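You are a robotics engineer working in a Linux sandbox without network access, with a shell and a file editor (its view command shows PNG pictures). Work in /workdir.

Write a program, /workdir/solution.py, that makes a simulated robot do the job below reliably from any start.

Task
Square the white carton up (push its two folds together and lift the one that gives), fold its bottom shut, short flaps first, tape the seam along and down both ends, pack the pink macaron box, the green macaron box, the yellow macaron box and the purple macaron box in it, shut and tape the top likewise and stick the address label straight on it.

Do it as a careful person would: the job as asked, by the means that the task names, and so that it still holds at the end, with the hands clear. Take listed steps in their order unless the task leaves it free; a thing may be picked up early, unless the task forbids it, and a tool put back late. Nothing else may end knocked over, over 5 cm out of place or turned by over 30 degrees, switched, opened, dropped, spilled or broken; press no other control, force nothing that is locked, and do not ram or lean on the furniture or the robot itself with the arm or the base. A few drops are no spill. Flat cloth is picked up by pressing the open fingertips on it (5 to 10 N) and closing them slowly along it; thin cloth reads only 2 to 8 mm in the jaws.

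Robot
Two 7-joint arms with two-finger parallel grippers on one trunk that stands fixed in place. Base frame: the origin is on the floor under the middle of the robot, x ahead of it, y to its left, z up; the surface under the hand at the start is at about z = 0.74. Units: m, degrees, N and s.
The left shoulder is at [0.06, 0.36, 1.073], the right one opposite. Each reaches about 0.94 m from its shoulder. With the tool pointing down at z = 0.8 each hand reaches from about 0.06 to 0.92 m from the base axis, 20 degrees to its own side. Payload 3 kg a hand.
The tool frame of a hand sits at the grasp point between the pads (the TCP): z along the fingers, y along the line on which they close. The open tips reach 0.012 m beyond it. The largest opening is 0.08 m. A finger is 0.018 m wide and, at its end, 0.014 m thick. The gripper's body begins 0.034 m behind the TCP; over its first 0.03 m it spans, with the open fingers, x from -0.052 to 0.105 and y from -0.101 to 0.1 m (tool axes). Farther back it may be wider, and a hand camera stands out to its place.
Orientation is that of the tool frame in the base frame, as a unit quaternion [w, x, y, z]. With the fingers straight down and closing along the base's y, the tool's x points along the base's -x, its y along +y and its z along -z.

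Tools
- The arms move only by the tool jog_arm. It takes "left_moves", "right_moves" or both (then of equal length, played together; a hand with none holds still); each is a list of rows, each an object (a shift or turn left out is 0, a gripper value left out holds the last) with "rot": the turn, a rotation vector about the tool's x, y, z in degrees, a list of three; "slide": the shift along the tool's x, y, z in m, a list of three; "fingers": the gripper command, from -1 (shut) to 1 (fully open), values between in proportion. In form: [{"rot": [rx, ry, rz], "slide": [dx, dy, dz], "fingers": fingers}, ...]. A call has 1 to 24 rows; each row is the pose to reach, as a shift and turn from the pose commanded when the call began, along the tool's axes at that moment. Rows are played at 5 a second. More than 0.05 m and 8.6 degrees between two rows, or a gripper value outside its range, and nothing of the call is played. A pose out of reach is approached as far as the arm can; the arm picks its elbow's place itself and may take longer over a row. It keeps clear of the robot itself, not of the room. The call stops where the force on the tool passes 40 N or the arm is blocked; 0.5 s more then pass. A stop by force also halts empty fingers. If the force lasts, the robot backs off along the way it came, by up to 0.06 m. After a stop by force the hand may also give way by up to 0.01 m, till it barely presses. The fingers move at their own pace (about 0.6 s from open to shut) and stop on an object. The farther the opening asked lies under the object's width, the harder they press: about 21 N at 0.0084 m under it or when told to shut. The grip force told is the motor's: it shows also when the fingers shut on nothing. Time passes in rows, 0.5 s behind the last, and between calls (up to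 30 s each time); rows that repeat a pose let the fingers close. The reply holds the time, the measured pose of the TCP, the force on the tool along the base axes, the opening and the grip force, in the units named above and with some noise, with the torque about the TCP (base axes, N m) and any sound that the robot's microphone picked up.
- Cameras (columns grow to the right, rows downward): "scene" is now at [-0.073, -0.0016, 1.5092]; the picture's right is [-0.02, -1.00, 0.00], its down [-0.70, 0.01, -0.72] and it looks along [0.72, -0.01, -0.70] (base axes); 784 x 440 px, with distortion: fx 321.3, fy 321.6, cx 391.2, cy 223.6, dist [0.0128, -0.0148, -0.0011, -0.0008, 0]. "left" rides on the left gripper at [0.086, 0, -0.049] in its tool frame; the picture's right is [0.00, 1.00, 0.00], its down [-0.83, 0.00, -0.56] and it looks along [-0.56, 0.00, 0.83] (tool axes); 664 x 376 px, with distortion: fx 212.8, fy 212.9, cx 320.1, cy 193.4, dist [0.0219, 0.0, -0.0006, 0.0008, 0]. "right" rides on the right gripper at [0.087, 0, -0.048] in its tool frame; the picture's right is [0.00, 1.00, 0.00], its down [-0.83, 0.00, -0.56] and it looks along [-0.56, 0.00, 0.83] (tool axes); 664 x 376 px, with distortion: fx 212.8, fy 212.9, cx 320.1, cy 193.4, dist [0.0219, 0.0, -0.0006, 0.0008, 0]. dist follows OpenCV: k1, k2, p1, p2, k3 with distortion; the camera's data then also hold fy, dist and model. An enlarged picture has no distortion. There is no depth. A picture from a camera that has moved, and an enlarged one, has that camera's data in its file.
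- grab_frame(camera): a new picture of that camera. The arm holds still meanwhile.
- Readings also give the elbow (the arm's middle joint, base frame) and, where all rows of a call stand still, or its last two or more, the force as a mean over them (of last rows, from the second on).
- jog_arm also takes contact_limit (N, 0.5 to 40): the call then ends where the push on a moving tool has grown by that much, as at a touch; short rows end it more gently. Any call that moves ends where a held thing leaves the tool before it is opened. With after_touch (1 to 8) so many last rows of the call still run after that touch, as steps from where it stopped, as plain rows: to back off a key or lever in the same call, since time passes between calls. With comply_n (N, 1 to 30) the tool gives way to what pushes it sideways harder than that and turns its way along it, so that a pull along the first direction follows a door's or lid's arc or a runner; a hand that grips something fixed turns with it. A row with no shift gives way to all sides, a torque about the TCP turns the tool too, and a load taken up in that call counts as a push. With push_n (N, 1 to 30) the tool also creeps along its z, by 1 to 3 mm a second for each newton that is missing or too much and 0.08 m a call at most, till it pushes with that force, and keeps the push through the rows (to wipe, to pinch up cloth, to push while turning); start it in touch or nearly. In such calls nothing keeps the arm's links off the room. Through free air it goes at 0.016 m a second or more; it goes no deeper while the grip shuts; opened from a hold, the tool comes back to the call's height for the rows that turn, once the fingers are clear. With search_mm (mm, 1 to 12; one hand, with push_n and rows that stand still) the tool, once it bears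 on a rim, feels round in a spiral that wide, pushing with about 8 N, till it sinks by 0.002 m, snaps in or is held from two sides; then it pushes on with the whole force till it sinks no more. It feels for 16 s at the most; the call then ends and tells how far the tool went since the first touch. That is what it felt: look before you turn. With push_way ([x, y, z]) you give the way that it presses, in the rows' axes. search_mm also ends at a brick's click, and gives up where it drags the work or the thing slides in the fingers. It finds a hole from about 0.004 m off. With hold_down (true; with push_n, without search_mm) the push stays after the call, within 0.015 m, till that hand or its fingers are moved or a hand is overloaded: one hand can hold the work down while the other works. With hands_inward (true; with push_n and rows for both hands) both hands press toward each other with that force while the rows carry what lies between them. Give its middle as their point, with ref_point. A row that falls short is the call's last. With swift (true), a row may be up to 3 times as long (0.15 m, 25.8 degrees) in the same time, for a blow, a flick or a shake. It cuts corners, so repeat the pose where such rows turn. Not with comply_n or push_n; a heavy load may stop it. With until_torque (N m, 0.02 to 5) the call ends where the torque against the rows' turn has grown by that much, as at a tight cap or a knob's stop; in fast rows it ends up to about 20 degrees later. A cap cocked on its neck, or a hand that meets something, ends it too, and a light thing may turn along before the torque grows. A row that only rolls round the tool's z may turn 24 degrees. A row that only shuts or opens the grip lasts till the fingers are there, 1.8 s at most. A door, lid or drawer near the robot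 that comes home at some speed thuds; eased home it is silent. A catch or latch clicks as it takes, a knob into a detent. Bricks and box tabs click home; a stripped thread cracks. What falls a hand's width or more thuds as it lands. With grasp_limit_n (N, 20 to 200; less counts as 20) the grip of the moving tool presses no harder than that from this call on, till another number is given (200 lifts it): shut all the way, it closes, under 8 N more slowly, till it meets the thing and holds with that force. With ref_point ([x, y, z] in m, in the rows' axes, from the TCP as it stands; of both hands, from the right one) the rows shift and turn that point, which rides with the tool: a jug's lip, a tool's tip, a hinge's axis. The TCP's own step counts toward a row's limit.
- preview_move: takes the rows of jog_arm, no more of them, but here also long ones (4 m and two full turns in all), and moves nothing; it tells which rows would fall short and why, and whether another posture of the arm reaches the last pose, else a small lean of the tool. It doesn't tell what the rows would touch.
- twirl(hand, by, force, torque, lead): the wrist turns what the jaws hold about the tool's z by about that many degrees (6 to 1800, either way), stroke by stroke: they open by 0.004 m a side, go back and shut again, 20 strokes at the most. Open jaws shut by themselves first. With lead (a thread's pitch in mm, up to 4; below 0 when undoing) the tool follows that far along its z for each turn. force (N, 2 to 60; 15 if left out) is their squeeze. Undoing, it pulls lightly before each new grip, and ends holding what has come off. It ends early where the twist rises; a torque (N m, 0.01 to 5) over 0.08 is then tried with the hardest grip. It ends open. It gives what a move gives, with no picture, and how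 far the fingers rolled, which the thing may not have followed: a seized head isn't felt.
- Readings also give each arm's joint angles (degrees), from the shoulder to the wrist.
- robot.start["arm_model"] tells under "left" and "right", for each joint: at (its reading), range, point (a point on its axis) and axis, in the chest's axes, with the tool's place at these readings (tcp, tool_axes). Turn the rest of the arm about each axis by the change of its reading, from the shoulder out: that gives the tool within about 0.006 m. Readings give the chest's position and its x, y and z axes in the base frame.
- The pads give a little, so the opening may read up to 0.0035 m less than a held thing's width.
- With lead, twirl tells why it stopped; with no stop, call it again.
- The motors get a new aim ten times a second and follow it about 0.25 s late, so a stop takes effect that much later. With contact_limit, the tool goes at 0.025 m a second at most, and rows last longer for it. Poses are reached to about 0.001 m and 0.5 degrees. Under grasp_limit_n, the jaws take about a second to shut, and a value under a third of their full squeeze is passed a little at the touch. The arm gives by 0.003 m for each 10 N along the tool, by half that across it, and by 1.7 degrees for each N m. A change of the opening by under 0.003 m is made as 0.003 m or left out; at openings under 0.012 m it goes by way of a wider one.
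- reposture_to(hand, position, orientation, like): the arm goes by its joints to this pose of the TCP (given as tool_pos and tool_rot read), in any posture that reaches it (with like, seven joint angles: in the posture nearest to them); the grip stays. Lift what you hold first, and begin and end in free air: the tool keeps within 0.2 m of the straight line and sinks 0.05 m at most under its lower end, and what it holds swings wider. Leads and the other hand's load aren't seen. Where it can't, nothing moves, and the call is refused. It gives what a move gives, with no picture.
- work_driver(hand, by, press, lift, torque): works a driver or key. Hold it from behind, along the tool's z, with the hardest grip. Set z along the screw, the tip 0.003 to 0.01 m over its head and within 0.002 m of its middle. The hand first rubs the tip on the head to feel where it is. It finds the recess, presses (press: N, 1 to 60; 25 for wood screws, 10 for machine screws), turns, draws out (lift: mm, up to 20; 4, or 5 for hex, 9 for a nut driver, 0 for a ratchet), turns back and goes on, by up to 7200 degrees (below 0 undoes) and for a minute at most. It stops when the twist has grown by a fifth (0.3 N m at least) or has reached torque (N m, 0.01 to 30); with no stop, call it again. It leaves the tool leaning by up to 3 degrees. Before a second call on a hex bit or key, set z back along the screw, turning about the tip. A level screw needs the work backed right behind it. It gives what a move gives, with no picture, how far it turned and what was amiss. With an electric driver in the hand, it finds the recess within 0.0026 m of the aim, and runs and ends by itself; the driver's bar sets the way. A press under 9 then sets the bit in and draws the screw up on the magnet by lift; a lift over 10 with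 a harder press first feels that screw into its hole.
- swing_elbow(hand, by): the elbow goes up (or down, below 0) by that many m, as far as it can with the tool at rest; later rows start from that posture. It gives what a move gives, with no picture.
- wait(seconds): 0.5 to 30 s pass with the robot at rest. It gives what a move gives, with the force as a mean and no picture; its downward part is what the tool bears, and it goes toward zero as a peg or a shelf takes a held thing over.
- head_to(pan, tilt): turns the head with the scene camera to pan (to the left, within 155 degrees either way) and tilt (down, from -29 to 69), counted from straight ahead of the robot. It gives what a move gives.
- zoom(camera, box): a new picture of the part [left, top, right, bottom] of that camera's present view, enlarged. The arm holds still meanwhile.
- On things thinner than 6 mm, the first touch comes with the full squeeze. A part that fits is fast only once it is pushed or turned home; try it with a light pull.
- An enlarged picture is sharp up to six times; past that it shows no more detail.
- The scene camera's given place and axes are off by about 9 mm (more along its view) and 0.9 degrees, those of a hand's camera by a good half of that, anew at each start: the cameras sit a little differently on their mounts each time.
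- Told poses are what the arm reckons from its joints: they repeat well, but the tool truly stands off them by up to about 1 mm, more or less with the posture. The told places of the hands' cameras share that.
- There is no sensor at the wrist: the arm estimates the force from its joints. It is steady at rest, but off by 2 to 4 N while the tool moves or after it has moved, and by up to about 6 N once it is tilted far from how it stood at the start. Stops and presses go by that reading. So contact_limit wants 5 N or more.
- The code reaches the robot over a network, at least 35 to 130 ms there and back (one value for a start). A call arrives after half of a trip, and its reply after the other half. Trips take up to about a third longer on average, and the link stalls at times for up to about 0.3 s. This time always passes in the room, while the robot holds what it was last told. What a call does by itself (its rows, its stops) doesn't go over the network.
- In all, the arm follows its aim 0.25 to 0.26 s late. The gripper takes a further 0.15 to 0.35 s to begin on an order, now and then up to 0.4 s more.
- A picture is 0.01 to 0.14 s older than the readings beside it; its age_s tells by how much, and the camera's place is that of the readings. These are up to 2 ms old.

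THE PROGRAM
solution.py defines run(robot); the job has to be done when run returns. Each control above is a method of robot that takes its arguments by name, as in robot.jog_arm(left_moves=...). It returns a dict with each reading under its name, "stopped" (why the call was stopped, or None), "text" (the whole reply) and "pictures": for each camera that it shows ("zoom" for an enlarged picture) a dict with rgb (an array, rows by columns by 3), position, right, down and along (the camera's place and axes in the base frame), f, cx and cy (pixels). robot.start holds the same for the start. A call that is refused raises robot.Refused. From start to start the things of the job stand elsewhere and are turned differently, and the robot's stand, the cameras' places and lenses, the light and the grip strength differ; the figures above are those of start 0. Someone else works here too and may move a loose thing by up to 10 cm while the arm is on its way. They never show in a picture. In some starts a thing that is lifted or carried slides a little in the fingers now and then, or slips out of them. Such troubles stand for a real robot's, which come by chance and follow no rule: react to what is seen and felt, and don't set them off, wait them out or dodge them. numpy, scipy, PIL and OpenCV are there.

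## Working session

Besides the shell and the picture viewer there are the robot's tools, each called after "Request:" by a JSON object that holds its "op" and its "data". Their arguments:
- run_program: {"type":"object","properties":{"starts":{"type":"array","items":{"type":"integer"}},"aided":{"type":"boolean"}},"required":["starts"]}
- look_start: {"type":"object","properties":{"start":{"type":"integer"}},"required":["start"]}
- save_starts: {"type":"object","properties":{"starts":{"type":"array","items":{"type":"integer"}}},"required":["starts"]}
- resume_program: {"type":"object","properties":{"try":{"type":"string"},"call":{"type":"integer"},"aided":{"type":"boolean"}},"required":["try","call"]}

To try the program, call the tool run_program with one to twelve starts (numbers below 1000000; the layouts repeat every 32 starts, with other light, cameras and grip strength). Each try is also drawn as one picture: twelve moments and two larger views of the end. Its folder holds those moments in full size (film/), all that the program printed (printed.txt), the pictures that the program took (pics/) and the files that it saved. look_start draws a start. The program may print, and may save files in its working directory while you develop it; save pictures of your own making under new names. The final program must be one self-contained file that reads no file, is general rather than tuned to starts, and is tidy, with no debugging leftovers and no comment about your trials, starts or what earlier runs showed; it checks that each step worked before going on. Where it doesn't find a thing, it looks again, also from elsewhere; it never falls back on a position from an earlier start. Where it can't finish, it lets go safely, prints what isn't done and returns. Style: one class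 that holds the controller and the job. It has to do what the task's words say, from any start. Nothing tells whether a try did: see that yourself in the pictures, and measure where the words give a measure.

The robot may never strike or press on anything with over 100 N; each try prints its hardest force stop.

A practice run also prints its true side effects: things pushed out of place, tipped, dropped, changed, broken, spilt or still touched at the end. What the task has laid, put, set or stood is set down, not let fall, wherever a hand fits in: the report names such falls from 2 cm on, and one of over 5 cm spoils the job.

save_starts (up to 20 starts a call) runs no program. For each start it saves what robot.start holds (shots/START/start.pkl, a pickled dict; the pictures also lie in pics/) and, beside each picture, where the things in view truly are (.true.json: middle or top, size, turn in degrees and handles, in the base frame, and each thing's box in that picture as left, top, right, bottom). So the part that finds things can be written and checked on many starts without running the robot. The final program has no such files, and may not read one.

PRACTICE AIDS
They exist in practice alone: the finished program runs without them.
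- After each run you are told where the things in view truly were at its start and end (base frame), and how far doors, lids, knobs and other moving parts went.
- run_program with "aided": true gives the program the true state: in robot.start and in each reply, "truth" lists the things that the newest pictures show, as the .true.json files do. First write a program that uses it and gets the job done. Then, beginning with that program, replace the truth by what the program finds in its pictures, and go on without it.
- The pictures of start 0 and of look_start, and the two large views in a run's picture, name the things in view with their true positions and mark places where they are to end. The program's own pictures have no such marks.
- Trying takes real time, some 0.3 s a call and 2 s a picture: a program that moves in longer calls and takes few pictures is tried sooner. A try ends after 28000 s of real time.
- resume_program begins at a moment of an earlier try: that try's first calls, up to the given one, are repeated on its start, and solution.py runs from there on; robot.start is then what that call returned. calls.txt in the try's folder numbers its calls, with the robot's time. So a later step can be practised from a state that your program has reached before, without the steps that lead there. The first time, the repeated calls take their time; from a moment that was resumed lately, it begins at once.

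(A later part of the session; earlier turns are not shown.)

```bash
cd /workdir/dev; cat job.py
```

```text
    # ------------------------------------------------------------------ squaring the carton up

    @property
    def along(self):
        return heading(self.yaw)

    @property
    def across(self):
        return heading(self.yaw + 90)

    def on_carton(self, along=0.0, across=0.0, level=0.0):
        return self.centre + self.along * along + self.across * across + Z * level

    def feeder(self):
        centre, yaw = self.things['label']
        return outline(centre + heading(yaw) * 0.026, yaw, (0.06, 0.06))

    def clutter(self, but='carton'):
        """Outline points of all that lies on the table, but for one thing."""
        rings = [self.feeder()] + [outline(*self.things[name], BOX[:2] / 2) for name in self.unpacked if name != but]
        if but != 'carton':
            carton = (*self.things['flat'], FLAT_HALF) if self.centre is None else (self.centre, self.yaw, vec(END_HINGE, SIDE_HINGE))
            rings += [outline(*carton[:2], carton[2] * scale) for scale in (1, 0.75, 0.5)]
        centre, yaw = self.things['gun']
        for middle, half in ((vec(0.036, 0.0075, 0), (0.05, 0.055)), (vec(-0.08, -0.0165, 0), (0.075, 0.012)),
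                             (vec(0.11, -0.03, 0), (0.045, 0.033))):
            rings.append(outline(centre + turn(Z, yaw) @ middle, yaw, half))
        return np.vstack(rings)

    def plan_slide(self):
        """Poses (centre, yaw) that take the flat carton to a place with room for a hand at each fold."""
        start, start_yaw = self.things['flat']
        clutter, best = self.clutter(), None
        for y in np.arange(-0.06, 0.13, 0.01):
            for yaw in (-12, -6, 0, 6, 12):
                goal = vec(max(self.table_edge + 0.06, 0.46), y, 0)
                room = min(rectangle_gap(clutter, goal, yaw, (0.045, FLAT_HALF[1])), 0.045)
                for early_turn, early_shift in ((0.5, 0.5), (1, 0.5), (0, 0.5), (0.5, 0), (0.5, 1), (1, 1), (0, 0)):
                    middle = vec((start[0] + goal[0]) / 2, start[1] + (y - start[1]) * early_shift, 0)
                    way = np.array([[*start, start_yaw], [*middle, start_yaw + (yaw - start_yaw) * early_turn], [*goal, yaw]])
                    poses = [a + (b - a) * part for a, b in zip(way, way[1:]) for part in (0.25, 0.5, 0.75, 1)]
                    gap = min(0.02, *(rectangle_gap(clutter, pose[:3], pose[3], FLAT_HALF) for pose in poses))
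                    merit = gap + room - 0.05 * abs(y - 0.03) - 0.0003 * abs(yaw)
                    if best is None or merit > best[0] + 1e-6:
                        best = merit, [(pose[:3], pose[3]) for pose in poses]
        return best[1]

    def slide_flat_carton(self):
        """Draws the flat carton into the clear under the fingertips of both hands."""
        def fingertips(centre, yaw, lift):
            return [(centre + heading(yaw + 90) * SIDE[hand] * 0.108 + Z * (TABLE + level + lift),
                     leaning(heading(yaw + 90) * SIDE[hand], 0), 0.025) for hand, level in zip(HANDS, (0.020, 0.0225))]

        for attempt in range(4):
            way = self.plan_slide()
            centre, yaw = self.things['flat']
            if np.linalg.norm(way[-1][0] - centre) < 0.015 and abs(way[-1][1] - yaw) < 8:
                return
            self.move_both([fingertips(centre, yaw, 0.2), fingertips(centre, yaw, 0.08)])
            if self.has_moved('flat', HANDS, CAMERAS):
                continue
            press = -0.0005 * attempt
            self.move_both([fingertips(centre, yaw, 0.015)], speed=0.1)
            self.move_both([fingertips(centre, yaw, press)], speed=0.04)
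            self.move_both([fingertips(*pose, press) for pose in way], speed=0.08, spin=20)
            self.move_both([fingertips(*way[-1], 0.06)])
            self.park()
            self.things['flat'] = way[-1]
            self.find_thing('flat')
            if np.linalg.norm(way[-1][0] - self.things['flat'][0]) < 0.015:
                return
        self.require(False, 'the flat carton would not slide into the clear')

    @staticmethod
    def at_folds(left_fold, right_fold, leans=(0, 0), pitch=0):
        """Poses that lay the sides of the parted fingers against the carton's two folds."""
        diagonal = unit((left_fold - right_fold) * [1, 1, 0])
        poses = []
        for hand, fold, lean in zip(HANDS, (left_fold, right_fold), leans):
            axes = turn(diagonal, pitch) @ leaning(diagonal * SIDE[hand], lean)
            poses.append((fold - axes @ vec(-FINGER, 0, 0.007), axes, 0.025))
        return poses

    def holding_folds(self, middle, diagonal, corner, pitch):
        """Poses that hold the carton by its folds with its walls opened to the given corner angle."""
        span = np.sqrt(LENGTH ** 2 + WIDTH ** 2 + 2 * LENGTH * WIDTH * cos(corner)) + 0.004
        steepest = np.degrees(np.arctan2(LENGTH * sin(corner), WIDTH + LENGTH * cos(corner)))
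        lean = max(np.interp(corner, [60, 90], [12, 25]), 0.29 * pitch)
        return self.at_folds(middle + diagonal * span / 2, middle - diagonal * span / 2, (max(lean, steepest - 42), lean), pitch)

    def open_and_stand(self):
        """Pushes the folds together, lifts the left one, bends the creases and stands the carton bottom up."""
        centre, yaw = self.things['flat']
        diagonal, half = heading(yaw + 90), FLAT_HALF[1]
        middle = centre - heading(yaw) * 0.022 + Z * (TABLE + 0.007)

        def beside(gap, lift=0.0):
            return self.at_folds(middle + diagonal * (half + gap) + Z * lift, middle - diagonal * (half + gap) + Z * lift)

        self.move_both([beside(0.012, 0.2), beside(0.012, 0.08)])
        if self.has_moved('flat', HANDS, CAMERAS):
            return False
        self.move_both([beside(0.012, 0.02)], speed=0.1)
        self.move_both([beside(0.012)], speed=0.05)
        pivot = middle - diagonal * (half - 0.009) - Z * 0.002
        self.move_both([self.at_folds(middle + diagonal * (half - 0.009), pivot)], speed=0.02)
        self.move_both([self.at_folds(pivot + (diagonal * cos(angle) + Z * sin(angle)) * (2 * half - 0.018), pivot)
                        for angle in (1, 2, 3, 4, 6, 8, 10, 13, 16)], speed=0.04)
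        raised = middle * [1, 1, 0] + Z * (TABLE + 0.22)
        self.move_both([self.holding_folds(raised, diagonal, corner, 0) for corner in (45, 60, 75, 90)], speed=0.08)
        place = vec(min(self.table_edge + 0.11, 0.575), centre[1], raised[2])
        self.move_both([self.holding_folds(raised + (place - raised) * part, heading(yaw * (1 - part) + 90), 90, 90 * part)
                        for part in np.arange(1, 7) / 6], speed=0.08, spin=25)
        self.move_both([self.holding_folds(place, Y, corner, 90) for corner in (100, 110, 118, 124)], speed=0.04, hold=4)
        standing = place * [1, 1, 0] + Z * (TABLE + 0.16)
        self.move_both([self.holding_folds(place, Y, 114, 90), self.holding_folds(place, Y, 105, 90),
                        self.holding_folds(standing, Y, 105, 90)], speed=0.05)
        self.move_both([self.holding_folds(standing, Y, corner, 90) for corner in (90, 75, 55)], speed=0.05)
        self.move_both([self.holding_folds(standing + Z * 0.16, Y, 45, 90), self.holding_folds(standing + Z * 0.24, Y, 20, 25)])
        self.centre, self.yaw = place * [1, 1, 0], 56
        return True

    def free_depth(self, rim):
        """How far back there is room at the height of the carton's rim, since what stands behind leans away."""
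        return self.table_back + 0.5 * (rim - RIM_UPRIGHT)

    def work_place(self, rim):
        x = max(self.table_edge + 0.09, np.clip(self.free_depth(rim) - 0.345, 0.485, 0.55))
        return vec(x, np.interp(x, [0.5, 0.57], [0.04, 0]), 0)

    def square_up(self):
        self.survey()
        for name in BOXES:
            self.make_handy(name, self.packing_place())
        for _ in range(3):
            self.slide_flat_carton()
            self.measure_depth()
            stood = self.open_and_stand()
            self.park()
            if stood and self.find_carton(0, 0):
                return
            self.centre = None
            self.find_thing('flat')
        self.require(False, 'the carton did not open and stand')

    # ------------------------------------------------------------------ flaps

    def at_flap(self, hand, kind, angle, inward, lean, reach=0.06, lift=0.0):
        """A pose with both fingertips on a flap, to push it inward or outward.

        The angle is 0 for an upright flap and 90 for a shut one. The right hand works the right long flap
        and the far short one; there its camera is turned away from what stands behind the carton.
        """
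        outward = (self.across if kind == 'long' else -self.along) * SIDE[hand]
        hinge = self.centre + (outward * SIDE_HINGE + Z * self.rim if kind == 'long'
                               else outward * END_HINGE + Z * (self.rim - CARD))
        side = 1 if inward else -1
        to_edge, normal = Z * cos(angle) - outward * sin(angle), side * (outward * cos(angle) + Z * sin(angle))
        axes = leaning(outward, lean)
        if side * (angle + lean) >= 0:
            position = hinge + to_edge * reach + normal * (0.002 + FINGER * abs(axes[:, 0] @ normal)) - axes[:, 2] * TIP
        else:
            position = hinge + to_edge * FLAP + normal * 0.002 - axes @ vec(-side * FINGER, 0, TIP - FLAP + reach)
        if kind == 'short' and hand == RIGHT:
            axes = axes @ turn(Z, 180)
        return position + Z * lift, axes, 0.07

    def at_flaps(self, *arguments, **options):
        return [self.at_flap(hand, *arguments, **options) for hand in HANDS]

    def circling(self, *bearings):
        """Waypoints over the flaps, from the short ones (bearing 0) round to the long ones (90)."""
        pairs = []
        for bearing in bearings:
            outward, middle = heading(self.yaw + 180 - bearing), self.on_carton(level=self.rim + 0.125)
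            pairs.append([(middle + outward * 0.16, leaning(outward, 0), 0.07),
                          (middle - outward * 0.16, leaning(heading(self.yaw + 180 + bearing), 0), 0.07)])
        return pairs

    def reach_inside(self, kind):
        self.move_both([self.at_flaps(kind, 10, False, 20, lift=0.06)])
        self.move_both([self.at_flaps(kind, 10, False, 20), self.at_flaps(kind, -20, False, 12)], speed=0.1)

    def spread(self, kind, angle, seconds=0):
        """Bends a pair of flaps outward from within, so that they stay out of the way."""
        self.move_both([self.at_flaps(kind, step, False, 5) for step in np.linspace(-35, angle, 5)], speed=0.09, hold=seconds)
        back = [self.at_flaps(kind, step, False, 5) for step in np.linspace(angle + 15, -35, 3)]
        self.move_both(back + [self.at_flaps(kind, -35, False, 5, lift=0.07)], speed=0.14)

    def carry(self, place, *grip):
        """Slides the carton to a place between two hands that bear on its long flaps."""
        start, start_yaw, way = self.centre, self.yaw, []
        for part in np.arange(1, 7) / 6:
            self.centre, self.yaw = start + (place - start) * part, start_yaw + (WORK_YAW - start_yaw) * part
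            way.append(self.at_flaps('long', *grip))
        self.move_both(way, speed=0.08, spin=25)

    def carry_from_within(self, place):
        middle = self.on_carton(level=self.rim + 0.135)
        self.move_both([[(middle + heading(bearing) * SIDE[hand] * 0.16, leaning(heading(bearing) * SIDE[hand], 0), 0.07) for hand in HANDS]
                        for bearing in np.linspace(90, self.yaw + 90, 4)[1:]])
        self.reach_inside('long')
        self.carry(place, -20, False, 12)

    def crease_short_flaps(self, start):
        """Folds both short flaps well past shut, since they spring back."""
        self.move_both(self.circling(90, 60, 30) + [self.at_flaps('short', start, True, 5, lift=0.07)])
        self.move_both([self.at_flaps('short', start, True, 5)], speed=0.15)
        self.move_both([self.at_flaps('short', angle, True, np.clip(angle / 4, 5, 23), np.interp(angle, [60, 110], [0.055, 0.048]))
                        for angle in np.linspace(start, 125, 15)[1:]], speed=0.08)
        self.call('wait', seconds=8)
        self.move_both([self.at_flaps('short', 90, True, 23, 0.055, lift) for lift in (0, 0.1)], speed=0.14)
        self.move_both(self.circling(10, 35, 60, 90))

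    def shut_long_flap(self, hand):
        def pushing(angle):
            return self.at_flap(hand, 'long', angle, True, 10 + 0.28 * max(angle, 0), np.interp(angle, [0, 50, 90], [0.075, 0.048, 0.042]))

        self.move_one(hand, *map(pushing, (-30, -15, 0)), speed=0.1)
        self.move_one(hand, *map(pushing, np.arange(7.5, 91, 7.5)), speed=0.07)
        self.move_one(hand, self.shifted(hand, -Z * 0.0025))

    def shut_long_flaps(self):
        """The left hand keeps both short flaps down while the first long flap comes over them."""
        self.move_both([self.at_flaps('long', -70, True, 10, lift=0.08)])
        self.move_both([self.at_flaps('long', -70, True, 10)], speed=0.15)
        self.move_both([self.at_flaps('long', angle, True, 10) for angle in (-55, -45, -30, -15, 2)], speed=0.1, hold=0.6)
        self.carry(self.work_place(self.rim), 2, True, 10)
        self.move_both([self.at_flaps('long', angle, True, 10) for angle in (-15, -30, -40)], speed=0.12)
        self.park()
        self.require(self.find_carton(73, -13), 'the short flaps did not stay down')
        outside = {hand: [self.at_flap(hand, 'long', -40, True, 10, lift=lift) for lift in (0.07, 0)] for hand in HANDS}
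        over, above, down = [(self.on_carton(0, 0.05, self.rim + level), leaning(self.across, 0), 0.08)
                             for level in (0.117, 0.057, 0.0045)]
        self.move([over, above], outside[RIGHT])
        self.move_one(LEFT, down, speed=0.05)
        self.shut_long_flap(RIGHT)
        self.move_one(LEFT, over, *outside[LEFT])
        self.shut_long_flap(LEFT)
        self.call('wait', seconds=6)
        self.move_both([self.at_flaps('long', 70, True, 30, 0.045), self.at_flaps('long', 45, True, 25, 0.05),
                        self.at_flaps('long', 45, True, 20, 0.05, lift=0.05)], speed=0.12)
        self.park()
        self.require(self.find_carton(89, 52), 'the long flaps do not lie over the short ones')

    def fold_bottom(self):
        self.carry_from_within(self.work_place(self.rim))
        self.spread('long', -80)
        self.crease_short_flaps(-20)
        self.shut_long_flaps()

    def fold_top(self):
        self.crease_short_flaps(-75)
        self.shut_long_flaps()

    # ------------------------------------------------------------------ tape

    def take_gun(self):
        """Grips the gun by its handle, close to the roll, where its weight pries least."""
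        point, tool = vec(-0.0345, HANDLE_MIDDLE[1], 0.004), leaning(-X, -14)

        def over_handle(lift):
            centre, yaw = self.things['gun']
            return centre + turn(Z, yaw) @ point + Z * (GUN_LEVEL + lift), turn(Z, yaw) @ tool, 0.06
< truncated lines 266-514 >
...bearing * SIDE[hand]) @ turn(X, roll)
            too_low = by_feeder and roll * ((self.feeder().mean(axis=0) - centre) @ box_axes[:, 1]) <= 0
            unsuited = box_axes[:, 0] @ like[1][1][:, 0] < 0 if like else not -5 < bearing - outward < 215
            for opening in (0.066, 0.059) if abs(roll) < 10 else (0.08,):
                pose = centre + Z * (TABLE + BOX[2] / 2 + height) + box_axes @ point, box_axes @ tool, opening
                hindrance = self.hindrance(hand, pose, clutter) + unsuited
                grips.append((1000 * hindrance + 10 * too_low + 0.2 * abs(roll) + 0.01 * abs(bearing - 110) - opening, pose, hindrance))
        return hand, *min(grips, key=lambda grip: grip[0])[1:]

    def room_to_grip(self, centre, yaw, place):
        """The gap between a hand on a box and the spread flaps of a carton at the given place."""
        body = outline(centre, yaw, (0.09, 0.1))
        return min(rectangle_gap(body, place, WORK_YAW, half) for half in ((0.115, 0.15), (0.19, 0.08)))

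    def packing_place(self):
        """Where the open carton stands clear of everything and leaves the most room to pick the boxes up."""
        def merit(place):
            rooms = [min(0.03, self.room_to_grip(*self.things[name], place)) for name in self.unpacked]
            footing = rectangle_gap(self.clutter(), place, WORK_YAW, (END_HINGE, SIDE_HINGE))
            return sum(rooms) + 4 * min(footing, 0.025) - 0.05 * np.linalg.norm(place - middle)

        middle = self.work_place(RIM_UPRIGHT)
        return max((vec(middle[0], y, 0) for y in np.arange(middle[1], -0.101, -0.01)), key=merit)

    def take_box(self, name, depth=0.002, rolls=(0, -7, 7)):
        """Grips a box and lifts it off the table; tells whether that worked."""
        hand, pose, _ = self.box_grip(name, *self.things[name], depth, rolls)
        sideways = (self.park_pose(hand)[1] + pose[1])[:, 0] + Y * SIDE[hand] * 0.3
        self.move_one(hand, self.hovering(hand, (pose[0], tool_axes(pose[1][:, 2], sideways), pose[2]), 0.27),
                      self.hovering(hand, pose, 0.2), self.hovering(hand, pose, 0.1))
        if not self.has_moved(name, [hand]):
            pose = self.box_grip(name, *self.things[name], depth, rolls, like=(hand, pose))[1]
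            self.move_one(hand, (pose[0] + Z * 0.03, *pose[1:]))
            self.move_one(hand, pose, contact_limit=10, may_stop=True)
            if self.aim[hand][0][2] < pose[0][2] + 0.006 and self.take_hold(hand, self.box_grasp(depth), name, np.zeros(3), BOX, 25):
                self.move_one(hand, self.shifted(hand, Z * 0.03), speed=0.1, may_stop=True)
                if self.still_holds():
                    return True
            self.set_fingers(hand, pose[2])
        self.park(hand)
        return False

    def carry_box(self, name, deliver, *grip):
        """Takes a box and delivers it; tells whether it was gripped and stayed in the fingers."""
        if not self.take_box(name, *grip):
            return False
        hand = self.held['hand']
        self.fallen.pop(name, None)
        delivered = self.unless_dropped(deliver, hand)
        if not delivered:
            self.things[name], self.fallen[name] = (self.aim[hand][0] * [1, 1, 0], self.things[name][1]), (0, np.eye(3))
        self.park(hand)
        return delivered

    def is_handy(self, name, centre, yaw, place):
        return self.box_grip(name, centre, yaw)[2] < 0.003 and self.room_to_grip(centre, yaw, place) > 0

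    def plan_draw(self, name, hand):
        """The short, free slide that lets a box be gripped: off the wall or a neighbour, or into reach."""
        (centre, yaw), clutter = self.things[name], self.clutter(but=name)
        outward = azimuth(centre - self.shoulder(hand))

        def drawback(shift):
            gap = min(rectangle_gap(clutter, centre + shift * part, yaw, BOX[:2] / 2) for part in (0.25, 0.5, 0.75, 1))
            hindrance = self.box_grip(name, centre + shift - unit(shift) * 0.012, yaw, rolls=[0])[2]
            return hindrance + max(0, -gap, self.table_edge + 0.07 - (centre + shift)[0]) + 0.05 * np.linalg.norm(shift)

        return min((heading(outward + bearing * SIDE[hand]) * distance
                    for bearing, distance in product(range(0, 271, 15), (0.025, 0.04, 0.06, 0.09, 0.12))), key=drawback)

    def draw_box(self, name, hand):
        """Slides a box under the fingertips."""
        shift = self.plan_draw(name, hand)
        forward, height = unit(shift), self.fallen.get(name, [0])[0]

        def fingertips(lift, drawn=0):
            axes, top = leaning(forward, 20), self.things[name][0] + Z * (TABLE + BOX[2] + height + FINGER * sin(20))
            return self.hovering(hand, (top + shift * drawn - forward * 0.008 - axes[:, 2] * TIP, axes, 0.012), lift)

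        bearings = np.linspace(90, wrap(azimuth(forward) * SIDE[hand] - 135) + 135, 4)[1:3]
        turning = [(self.park_pose(hand)[0], leaning(heading(bearing * SIDE[hand]), 0)) for bearing in bearings]
        self.move_one(hand, *turning, fingertips(0.2), fingertips(0.06))
        self.move_one(hand, fingertips(0.012), speed=0.1)
        self.move_one(hand, fingertips(-0.002), speed=0.03)
        self.move_one(hand, fingertips(-0.002, 1), speed=0.04)
        self.move_one(hand, fingertips(0.05, 1), fingertips(0.2, 1), *turning[::-1])
        self.park(hand)

    def bring_box_near(self, name, place):
        """Moves a box that lies too far off, or in the way of the flaps, to a free spot."""
        centre, yaw = self.things[name]
        side = SIDE[self.box_grip(name, centre, yaw)[0]]
        clutter = self.clutter(but=name)
        spots = [vec(x, y * side, 0) for x in np.arange(self.table_edge + 0.09, 0.8, 0.02) for y in np.arange(0.24, 0.5, 0.02)]
        spots = [spot for spot in spots if self.is_handy(name, spot - Y * 0.01, yaw, place) and self.room_to_grip(spot, yaw, place) > 0.02]
        self.require(spots, f'there is no free spot for the {name} box')
        spot = max(spots, key=lambda spot: min(0.045, rectangle_gap(clutter, spot, yaw, BOX[:2] / 2)) - 0.02 * np.linalg.norm(spot - centre))

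        def deliver(hand):
            self.move_one(hand, self.hovering(hand, self.shifted(hand, 0), 0.07), speed=0.12)
            self.put_down(spot + Z * (TABLE + BOX[2] / 2), self.held['home'][1], 0.1)

        if self.carry_box(name, deliver, *REACHING_GRIP):
            self.things[name] = spot, yaw

    def make_handy(self, name, place):
        """Sees to it that a box lies where a hand can take it to a carton at the given place."""
        for _ in range(6):
            if self.is_handy(name, *self.things[name], place):
                return
            hand, pose, hindrance = self.box_grip(name, *self.things[name], *REACHING_GRIP)
            only_in_the_way = self.room_to_grip(*self.things[name], place) <= 0
            only_far = self.overreach(hand, self.box_grip(name, *self.things[name])[1]) > 0.003
            if hindrance < 0.003 and (only_in_the_way or only_far):
                self.bring_box_near(name, place)
            else:
                self.draw_box(name, hand)
            self.find_thing(name)
        self.require(False, f'the {name} box lies where it cannot be gripped')

    def lower_into_carton(self, hand, slot, roll):
        """Sets the held box across the carton. The hand rolls so that its body dips inside and clears the end wall."""
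        def inside(lift):
            outward = self.along * np.sign(slot)
            rolled = turn(np.cross(outward, Z), roll)
            low_edge = self.on_carton(slot, 0, TABLE + 2 * CARD + 0.004 + lift) - outward * (BOX[1] / 2 + 0.006 * (lift > 0.02))
            return self.holding(low_edge + rolled @ (outward * BOX[1] + Z * BOX[2]) / 2, rolled @ turn(Z, self.yaw + 90 * SIDE[hand]))

        self.move_one(hand, self.hovering(hand, self.shifted(hand, 0), inside(0.21)[0][2] - self.aim[hand][0][2]))
        for _ in range(3):
            self.move_one(hand, inside(0.21))
            self.allow_for_slip()
            self.move_one(hand, inside(0.15), speed=0.12)
            self.move_one(hand, inside(0.03), inside(0.016), inside(0), contact_limit=8, may_stop=True)
            self.require(self.still_holds(), 'a box slipped out of the fingers')
            if self.aim[hand][0][2] < inside(0.015)[0][2]:
                break
        self.require(self.aim[hand][0][2] < inside(0.055)[0][2], 'a box does not go into the carton')
        self.release(BOX[1] + 0.009, 0.025)

    def pack_box(self, name, slot, roll):
        for _ in range(6):
            self.make_handy(name, self.centre)
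            self.carry_box(name, lambda hand: self.lower_into_carton(hand, slot, roll))
            self.require(self.find_carton(-56, -46), 'the carton is no longer open')
            if self.box_is_inside(name):
                return self.unpacked.remove(name)
            self.find_thing(name)
        self.require(False, f'the {name} box is not in the carton')

    def pack(self):
        self.spread_top()
        for name, (slot, roll) in zip(BOXES, ((0.088, 25), (-0.088, 25), (0.04, 19), (-0.04, 16))):
            self.pack_box(name, slot, roll)

    # ------------------------------------------------------------------ label

    @staticmethod
    def pinching(hinge, forward, slope, opening=None):
        """The left hand's pose with a corner of the pads on the label's near third, which slopes up from its hinge."""
        to_hinge, left = forward * cos(slope) - Z * sin(slope), np.cross(Z, forward)
        axes = tool_axes(to_hinge * cos(50) - left * sin(50), -left * cos(50) - to_hinge * sin(50))
        return hinge - to_hinge * 0.037, axes, opening

    def take_label(self):
        """Pinches the end of the label that stands out over the feeder and peels it off."""
        for _ in range(4):
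            centre, yaw = self.things['label']
            forward = heading(yaw)
            hinge = centre - forward * LABEL_LENGTH / 6 + Z * (LABEL_LEVEL - 0.001)
            self.move_one(LEFT, (hinge - forward * 0.1 + Z * 0.25, leaning(-forward, 0), 0.05),
                          self.pinching(hinge - forward * 0.06 + Z * 0.15, forward, 45))
            if self.has_moved('label', [LEFT], ['scene', RIGHT]):
                continue
            self.move_one(LEFT, self.pinching(hinge - forward * 0.04, forward, 32), speed=0.12)
            self.move_one(LEFT, self.pinching(hinge, forward, 32), speed=0.05)
            self.set_fingers(LEFT, 0, hold=0.6, grasp_limit_n=200)
            self.move_one(LEFT, self.pinching(hinge - forward * 0.07 + Z * 0.1, forward, 40), speed=0.04)
            self.move_one(LEFT, self.shifted(LEFT, Z * 0.06))
            if not self.sight('label', ['scene', RIGHT], 0.6):
                return
            self.set_fingers(LEFT, 0.05)
        self.require(False, 'the label did not come off the feeder')

    def pressing(self, along, across, lift):
        """The right hand's pose with its shut fingertips on the carton's top."""
        axes = leaning(-self.across, 35)
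        return self.on_carton(along, across, self.rim + CARD / 2 + FINGER * sin(35) + lift) - axes[:, 2] * TIP, axes, 0.0

    def stick_label(self):
        """Lays the label far end first on the left half of the top, and presses it down from there."""
        third, top, lane = LABEL_LENGTH / 3, self.rim + CARD / 2, LABEL_WIDTH / 2 - 0.003
        self.take_label()
        shown = self.on_carton(0, 0.12, top + 0.13)
        self.move_one(LEFT, self.pinching(shown - self.along * 0.015 + Z * 0.005, self.along, 15))
        twist = self.find_stripe(self.views_of(shown, (0.1, 0.1), ['scene', RIGHT], shown[2] + 0.03), shown - Z * 0.004, 30)
        self.require(twist is not None, 'the label is not in the fingers')
        far_end, forward = self.on_carton(LABEL_LENGTH / 2, lane, top), heading(self.yaw - twist)

        def laying(rise, slope, lift=0.0):
            return self.pinching(far_end + 2 * third * (Z * sin(rise) - self.along * cos(rise)) + Z * lift, forward, slope)

        self.move_one(LEFT, laying(50, 40, 0.03))
        self.move_one(LEFT, laying(50, 40, -0.001), speed=0.04)
        self.move_one(LEFT, laying(35, 45), laying(20, 55), laying(10, 62), laying(3, 66), speed=0.04, spin=15)
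        self.move_one(RIGHT, self.pressing(third, -0.08, 0.1), self.pressing(third, lane - 0.015, 0.015))
        self.move_one(RIGHT, self.pressing(third, lane - 0.015, -0.003), speed=0.03)
        self.set_fingers(LEFT, 0.02, hold=0.4)
        self.move_one(LEFT, self.shifted(LEFT, Z * 0.015 - self.along * 0.045), speed=0.025)
        self.move_one(LEFT, self.shifted(LEFT, Z * 0.1 + self.across * 0.1))
        self.park(LEFT)
        for along in (0, -third):
            self.move_one(RIGHT, self.shifted(RIGHT, Z * 0.025), self.pressing(along, lane, 0.022), speed=0.1)
            self.move_one(RIGHT, self.pressing(along, lane, -0.003), speed=0.04, hold=0.4)
        self.move_one(RIGHT, self.shifted(RIGHT, Z * 0.03), speed=0.05)
        self.park()
        self.require(self.find_carton(90, 90), 'the parcel is not to be seen')
        twist = self.find_stripe(self.carton_views, self.on_carton(0, lane, top), 0)
        self.require(twist is not None and abs(twist) < 8, 'the label does not lie straight on the carton')

    # ------------------------------------------------------------------ the whole job

    def let_go(self):
        """Leaves off safely: what is held goes back to its place and the hands go clear."""
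        try:
            if self.still_holds():
                hand = self.held['hand']
                home = self.held['home']
                self.move_one(hand, self.shifted(hand, Z * 0.12 - X * 0.02), speed=0.05, may_stop=True)
                self.move_one(hand, (self.park_pose(hand)[0] + X * 0.05 + Z * 0.04, self.aim[hand][1]), speed=0.1, may_stop=True)
                if self.still_holds():
                    self.unless_dropped(self.put_down, *home, 0.25)
            self.park()
        except (RuntimeError, self.robot.Refused) as trouble:
            print('The hands could not go clear:', trouble)

    def steps(self):
        return [('square the carton up', self.square_up), ('fold its bottom shut', self.fold_bottom),
                ('tape the bottom', self.tape_seam), ('turn the carton upright', self.turn_upright),
                ('pack the boxes', self.pack), ('fold the top shut', self.fold_top),
                ('tape the top', self.tape_seam), ('stick the label on', self.stick_label)]

    def run(self):
        steps = self.steps()
        for index, (_, step) in enumerate(steps):
            try:
                step()
            except (RuntimeError, self.robot.Refused) as trouble:
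                self.let_go()
                print(f'Stopped because {trouble}. Not done:', '; '.join(name for name, _ in steps[index:]))
                return
        print('The carton is packed, taped and labelled.')


def run(robot):
    Packer(robot).run()
```

```bash
cd /workdir/dev; sed -n 258,520p job.py
```

```text
    def take_gun(self):
        """Grips the gun by its handle, close to the roll, where its weight pries least."""
        point, tool = vec(-0.0345, HANDLE_MIDDLE[1], 0.004), leaning(-X, -14)

        def over_handle(lift):
            centre, yaw = self.things['gun']
            return centre + turn(Z, yaw) @ point + Z * (GUN_LEVEL + lift), turn(Z, yaw) @ tool, 0.06

        for _ in range(5):
            self.move_one(RIGHT, over_handle(0.3), over_handle(0.11))
            if self.has_moved('gun', [RIGHT]):
                continue
            self.move_one(RIGHT, over_handle(0.045))
            if self.move_one(RIGHT, over_handle(0), speed=0.06, may_stop=True) and self.take_hold(RIGHT, (point, tool), 'red', HANDLE_MIDDLE, HANDLE, 200):
                return
            self.set_fingers(RIGHT, 0.06, hold=0.4)
            self.park(RIGHT)
            self.find_thing('gun')
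        self.require(False, 'the tape gun could not be gripped')

    def lift_gun(self):
        """Tips the gun up on its toe before it leaves the table, since lying flat it would swing down in the grip."""
        def tipped(part, lift):
            axes = level @ turn(Y, 10 * min(part, 1)) @ turn(X, 28 * part)
            return self.holding(centre + (level - axes) @ GUN_TOE + Z * lift, axes)

        centre, level = self.held['home']
        self.held['home'] = self.gun_home = self.gun_home or (centre, level)
        self.move_one(RIGHT, *(tipped(part, 0.005 * part) for part in (0.25, 0.5, 0.75, 1)), speed=0.03, spin=15)
        self.move_one(RIGHT, tipped(1.6, 0.17), speed=0.1, gently=True)

    def roller_at(self, along, height, tilt, across=0.0):
        """The right hand's pose with the gun's roller at a place over the seam; at tilt 0 its nose points down."""
        gun_axes = turn(self.across, tilt) @ np.column_stack([-Z, self.along, -self.across])
        return self.holding(self.on_carton(along, self.lane + across, self.rim + CARD / 2 + height) - gun_axes @ GUN_ROLLER, gun_axes)

    def hold_seam(self):
        """The left hand presses both long flaps shut, a finger on each, near the end where the tape will finish."""
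        axes, top = turn(self.across, -20) @ leaning(-self.along, 0), self.rim + CARD / 2
        self.move_one(LEFT, (self.on_carton(-0.09, 0.1, top + 0.16), leaning(self.across - self.along, 0), 0.05),
                      (self.on_carton(-0.08, 0, top + 0.12), axes), (self.on_carton(-0.075, 0, top + 0.067), axes))
        self.move_one(LEFT, (self.on_carton(-0.075, 0, top + 0.011), axes), speed=0.05)

    def hold_beside_seam(self):
        axes, top = leaning(self.across, 40), self.rim + CARD / 2
        self.move_one(LEFT, self.shifted(LEFT, Z * 0.05),
                      (self.on_carton(-0.1, 0.15, top + 0.12), leaning(self.across - self.along, 0), 0.07),
                      (self.on_carton(0, 0.16, top + 0.09), axes), (self.on_carton(0, 0.06, top + 0.03), axes))
        self.move_one(LEFT, (self.on_carton(0, 0.06, top + 0.0095), axes), speed=0.03)

    def roll_tape(self, *way, speed=0.035):
        """Runs the roller along (along, height, tilt) places; tells whether tape was heard to come off the roll."""
        self.sounds = []
        self.move_one(RIGHT, *(self.roller_at(*place) for place in way), speed=speed, spin=20)
        return self.heard('rip')

    def feel_for_carton(self, place, way, force):
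        """Steps the roller on from a free place till it presses with a force or begins to pry the grip; tells where, if it does."""
        place, outward, snug, felt = vec(*place), -(self.along * way[0] + Z * way[1]), self.opening(RIGHT), []
        self.roll_tape(place)
        for _ in range(20):
            place[:2] += 0.0015 * vec(*way)
            self.roll_tape(place, speed=0.02)
            felt.append(self.force(RIGHT) @ outward)
            if felt[-1] - np.median(felt[:3]) > force or self.opening(RIGHT) > snug + 0.0004:
                return place
        return None

    def tape_stretch(self, clear, run, way, force):
        """Brings the roller from a clear place on to the carton and rolls it on by a run; tells where it ended.

        Tape only takes close to the seam, so where none is heard the gun goes back and tries a little to each side.
        """
        clear, run, inward, lane = vec(*clear), vec(*run), vec(*way, 0), self.lane
        for aside, harder in ((0, 0), (0, 0.002), (-0.008, 0.001), (0.008, 0.001), (-0.016, 0.003), (0.016, 0.003)):
            self.lane = lane + aside
            self.allow_for_slip()
            start = self.feel_for_carton(clear, way, force)
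            if start is None:
                self.roll_tape(clear)
                clear, run = clear + 0.25 * run, 0.75 * run
                continue
            start += inward * harder
            if self.roll_tape(start, start + run, speed=0.025):
                return start + run
            self.roll_tape(clear + run)
        self.require(False, 'the tape does not take')

    def tape_wall(self, side, start, finish, tilt):
        clear = side * (END_HINGE + CARD / 2 + ROLLER_RADIUS + 0.01)
        return self.tape_stretch((clear, start, tilt), (0, finish - start, 0), (-side, 0), 5.5)

    def tape_top(self, place, goal):
        """Rolls on along the seam to (along, tilt) in stretches that each have to draw tape; tells where it ended."""
        count = int(np.ceil((place[0] - goal[0]) / 0.055))
        run = vec(goal[0] - place[0], 0.0003 * count, goal[1] - place[2]) / count
        for _ in range(count):
            if self.roll_tape(place + run):
                place = place + run
                continue
            self.roll_tape(place + run + (0, 0.008, 0))
            back = vec(min(0.025, END_HINGE - 0.006 - place[0]), 0, 0)
            place = self.tape_stretch(place + back + (0, 0.009, 0), run - back, (0, -1), 8)
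        return place

    def round_corner(self, side, angles, tilts):
        """Carries the roller round an end of the seam, clear of it; angle 0 is on the wall and 90 on top."""
        radius = ROLLER_RADIUS + 0.007
        self.roll_tape(*[(side * (END_HINGE + CARD / 2 + radius * cos(angle)), radius * sin(angle) - 0.002 * cos(angle), tilt)
                         for angle, tilt in zip(np.linspace(*angles, 5), np.linspace(*tilts, 5))])

    def lay_strip(self):
        """Lays one strip up the far end, along the seam and down the near end, and cuts it there.

        On the walls the gun points as straight at them as there is room for: a side load on its nose pries the grip open.
        """
        end, near_tilt = END_HINGE + CARD / 2, -86
        far_tilt = min(np.interp(self.free_depth(self.rim) - self.centre[0], [0.3, 0.337], [45, 60]),
                       np.interp(self.centre[0], [0.55, 0.59], [60, 52]))
        self.move_one(RIGHT, self.roller_at(end + 0.027, 0.01, far_tilt), self.roller_at(end + 0.023, -TAIL, far_tilt), speed=0.08, spin=30)
        self.tape_wall(1, -TAIL, -0.004, far_tilt)
        self.round_corner(1, (0, 90), (far_tilt, 5))
        place = self.tape_stretch((end - 0.006, ROLLER_RADIUS + 0.007, 3), (-0.04, 0, -4), (0, -1), 8)
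        place = self.tape_top(place, (0.03, -5))
        self.hold_beside_seam()
        self.tape_top(place, (0.003 - end, -18))
        self.round_corner(-1, (90, 0), (-20, near_tilt))
        self.cut_tape(self.tape_wall(-1, -0.008, -TAIL, near_tilt)[0])
        self.move_one(RIGHT, self.roller_at(-end - 0.04, -TAIL, -40), self.roller_at(-end - 0.05, 0.04, -20), speed=0.1)

    def cut_tape(self, wall):
        """Rocks the gun forward, with its roller on the near wall, till the blade has gone through the tape."""
        for attempt in range(3):
            if attempt:
                touch = self.feel_for_carton((wall - 0.008, -TAIL, -52), (1, 0), 1.5 + attempt)
                self.require(touch is not None, 'the roller does not meet the carton')
                wall = touch[0] + 0.002
            for tilt in (-55, -47, -43, -40, -37, -34):
                self.roll_tape((wall - 0.002, -TAIL, tilt))
                if self.heard('snap'):
                    return
        self.require(False, 'the tape was not cut')

    def use_gun(self, particular):
        """Takes the gun to the seam and back. A particular try lays no tape if the gun sits badly in the grip."""
        self.lift_gun()
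        self.move_one(RIGHT, self.roller_at(END_HINGE, 0.07, 10, -0.15), speed=0.125, spin=38, gently=True)
        self.take_posture(RIGHT, self.aim[RIGHT], TAPING_JOINTS)
        self.move_one(RIGHT, self.roller_at(END_HINGE + 0.027, 0.05, 10), speed=0.125, gently=True)
        if self.allow_for_slip() or not particular:
            self.lay_strip()
        self.move_one(RIGHT, self.roller_at(0, 0.08, 0, -0.12))
        self.put_down(*self.gun_home, 0.25)

    def tidy_gun(self):
        """Sees to it that the gun lies where it was taken from."""
        for _ in range(4):
            self.find_thing('gun')
            (centre, yaw), (home, level) = self.things['gun'], self.gun_home
            if np.linalg.norm((centre - home)[:2]) < 0.022 and abs(wrap(yaw - azimuth(level[:, 0]))) < 13:
                return
            self.take_gun()
            self.unless_dropped(lambda: (self.lift_gun(), self.put_down(home, level, 0.12)))
            self.park(RIGHT)
        self.require(False, 'the tape gun is not back in its place')

    def tape_seam(self):
        """Tapes the seam shut. If the gun slips out on the way, it is taken up again and the strip begun anew."""
        self.gun_home = None
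        for attempt in range(6):
            self.lane = 0.0
            self.hold_seam()
            self.take_gun()
            self.unless_dropped(self.use_gun, attempt < 3)
            self.park()
            shut = self.find_carton(90, 90)
            if shut and self.seam_is_taped():
                return self.tidy_gun()
            self.require(shut or self.find_carton(89, 52) or self.find_carton(90, 70), 'the flaps have come open')
            self.find_thing('gun')
        self.require(False, 'the tape does not hold the seam')

    # ------------------------------------------------------------------ packing

    def turn_upright(self):
        """Squeezes the long walls between both hands and rolls the carton over on to its taped bottom."""
        def squeezing(level, roll, lean, gap=-0.004):
            poses = []
            for hand in HANDS:
                outward, camera = self.across * SIDE[hand], turn(self.across, roll) @ -Z
                axes = tool_axes(-outward * cos(lean) - camera * sin(lean), camera)
                reach = SIDE_HINGE + CARD / 2 + gap + FINGER * abs(sin(lean))
                poses.append((self.centre + Z * level + outward * reach - axes[:, 2] * TIP, axes, 0.08))
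            return poses

        start, carried, finish = RIM_BOTTOM_UP - 0.0865, TABLE + 0.21, TABLE + 0.0875
        self.move_both([squeezing(TABLE + 0.33, 0, -60, 0.1), squeezing(TABLE + 0.26, 0, -38, 0.03), squeezing(start, 0, -38, 0.015)])
        self.move_both([squeezing(start, 0, -38)], speed=0.04)
        self.move_both([squeezing(carried, 0, -20)] + [squeezing(carried, roll, lean) for roll, lean in ((45, -5), (90, 0), (135, 5), (180, 20))]
                       + [squeezing(finish + 0.015, 180, 25)], speed=0.1)
        self.move_both([squeezing(finish - 0.001, 180, 25)], speed=0.03)
        self.rim = RIM_UPRIGHT
        self.move_both([squeezing(finish, 180, 25, 0.02), squeezing(TABLE + 0.26, 180, 25, 0.05), squeezing(TABLE + 0.3, 90, 0, 0.1)])
        self.park()
        self.require(self.find_carton(0, 0), 'the carton does not stand on its bottom')

    def spread_top(self):
        self.carry_from_within(self.packing_place())
        self.spread('long', -88, 3)
        self.move_both(self.circling(90, 60, 30, 10))
        self.reach_inside('short')
        self.spread('short', -100, 4)
        self.move_both(self.circling(10, 35, 60, 90))
        self.park()
        self.require(self.find_carton(-56, -46), 'the top flaps did not stay open')

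    @staticmethod
    def box_grasp(depth):
        """Where the hand takes a box, in the box's own frame: near its top, leaning so that the camera rides high."""
        return vec(-0.008, 0, BOX[2] / 2 - depth), leaning(X, -14)

    def shoulder(self, hand):
        return vec(*self.readings['chest position']) + vec(0.06, 0.36 * SIDE[hand], 0)

    def overreach(self, hand, pose):
        """By how much a pose lies beyond what the arm reaches in comfort."""
        return np.linalg.norm(pose[0] - pose[1][:, 2] * 0.21 - self.shoulder(hand)) - 0.79

    def overhang(self, pose):
        """By how much a hand would stand out over the end of the table, towards the wall."""
        return self.table_side - (pose[0] + HAND_CORNERS @ pose[1].T)[:, 1].min()

    def hovering(self, hand, pose, lift):
        """A pose above another, kept off the wall and drawn in towards the shoulder as far as the arm needs."""
        position, axes, opening = pose
        position = position + Z * lift + Y * max(0, self.overhang(pose))
        back = unit((self.shoulder(hand) - position) * [1, 1, 0])
        return position + back * max(0, self.overreach(hand, (position, axes)) + 0.01), axes, opening

    def hindrance(self, hand, pose, clutter):
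        """By how much a grip lies out of reach or too near the wall, or leaves the fingers short of room."""
        room = rectangle_gap(clutter, pose[0], azimuth(pose[1][:, 1]), (pose[2] / 2 + 0.018, 0.012))
        among_things = pose[0][2] < TABLE + BOX[2] + TIP
        return max(0, self.overreach(hand, pose), self.overhang(pose), (0.004 - room) * among_things)

    def box_grip(self, name, centre, yaw, depth=0.002, rolls=(0, -7, 7), like=None):
        """The hand and pose that suit a box at a place on the table best, and what hinders them.

        A roll adds reach, or lifts the hand over the feeder. With like, the grip is to be the same hand's, turned the same way.
        """
        hand = like[0] if like else LEFT if centre[1] > 0.04 else RIGHT
        (point, tool), outward = self.box_grasp(depth), azimuth(centre - self.shoulder(hand)) * SIDE[hand]
        by_feeder, clutter, grips = rectangle_gap(self.feeder(), centre, yaw, (0.06, 0.1)) < 0.01, self.clutter(but=name), []
        height, tilt = self.fallen.get(name, (0, np.eye(3)))
        for bearing, roll in product(wrap(yaw * SIDE[hand] - 90, 180) + vec(90, -90, 270), rolls):
            box_axes = tilt @ turn(Z, bearing * SIDE[hand]) @ turn(X, roll)
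            too_low = by_feeder and roll * ((self.feeder().mean(axis=0) - centre) @ box_axes[:, 1]) <= 0
            unsuited = box_axes[:, 0] @ like[1][1][:, 0] < 0 if like else not -5 < bearing - outward < 215
            for opening in (0.066, 0.059) if abs(roll) < 10 else (0.08,):
                pose = centre + Z * (TABLE + BOX[2] / 2 + height) + box_axes @ point, box_axes @ tool, opening
                hindrance = self.hindrance(hand, pose, clutter) + unsuited
                grips.append((1000 * hindrance + 10 * too_low + 0.2 * abs(roll) + 0.01 * abs(bearing - 110) - opening, pose, hindrance))
```

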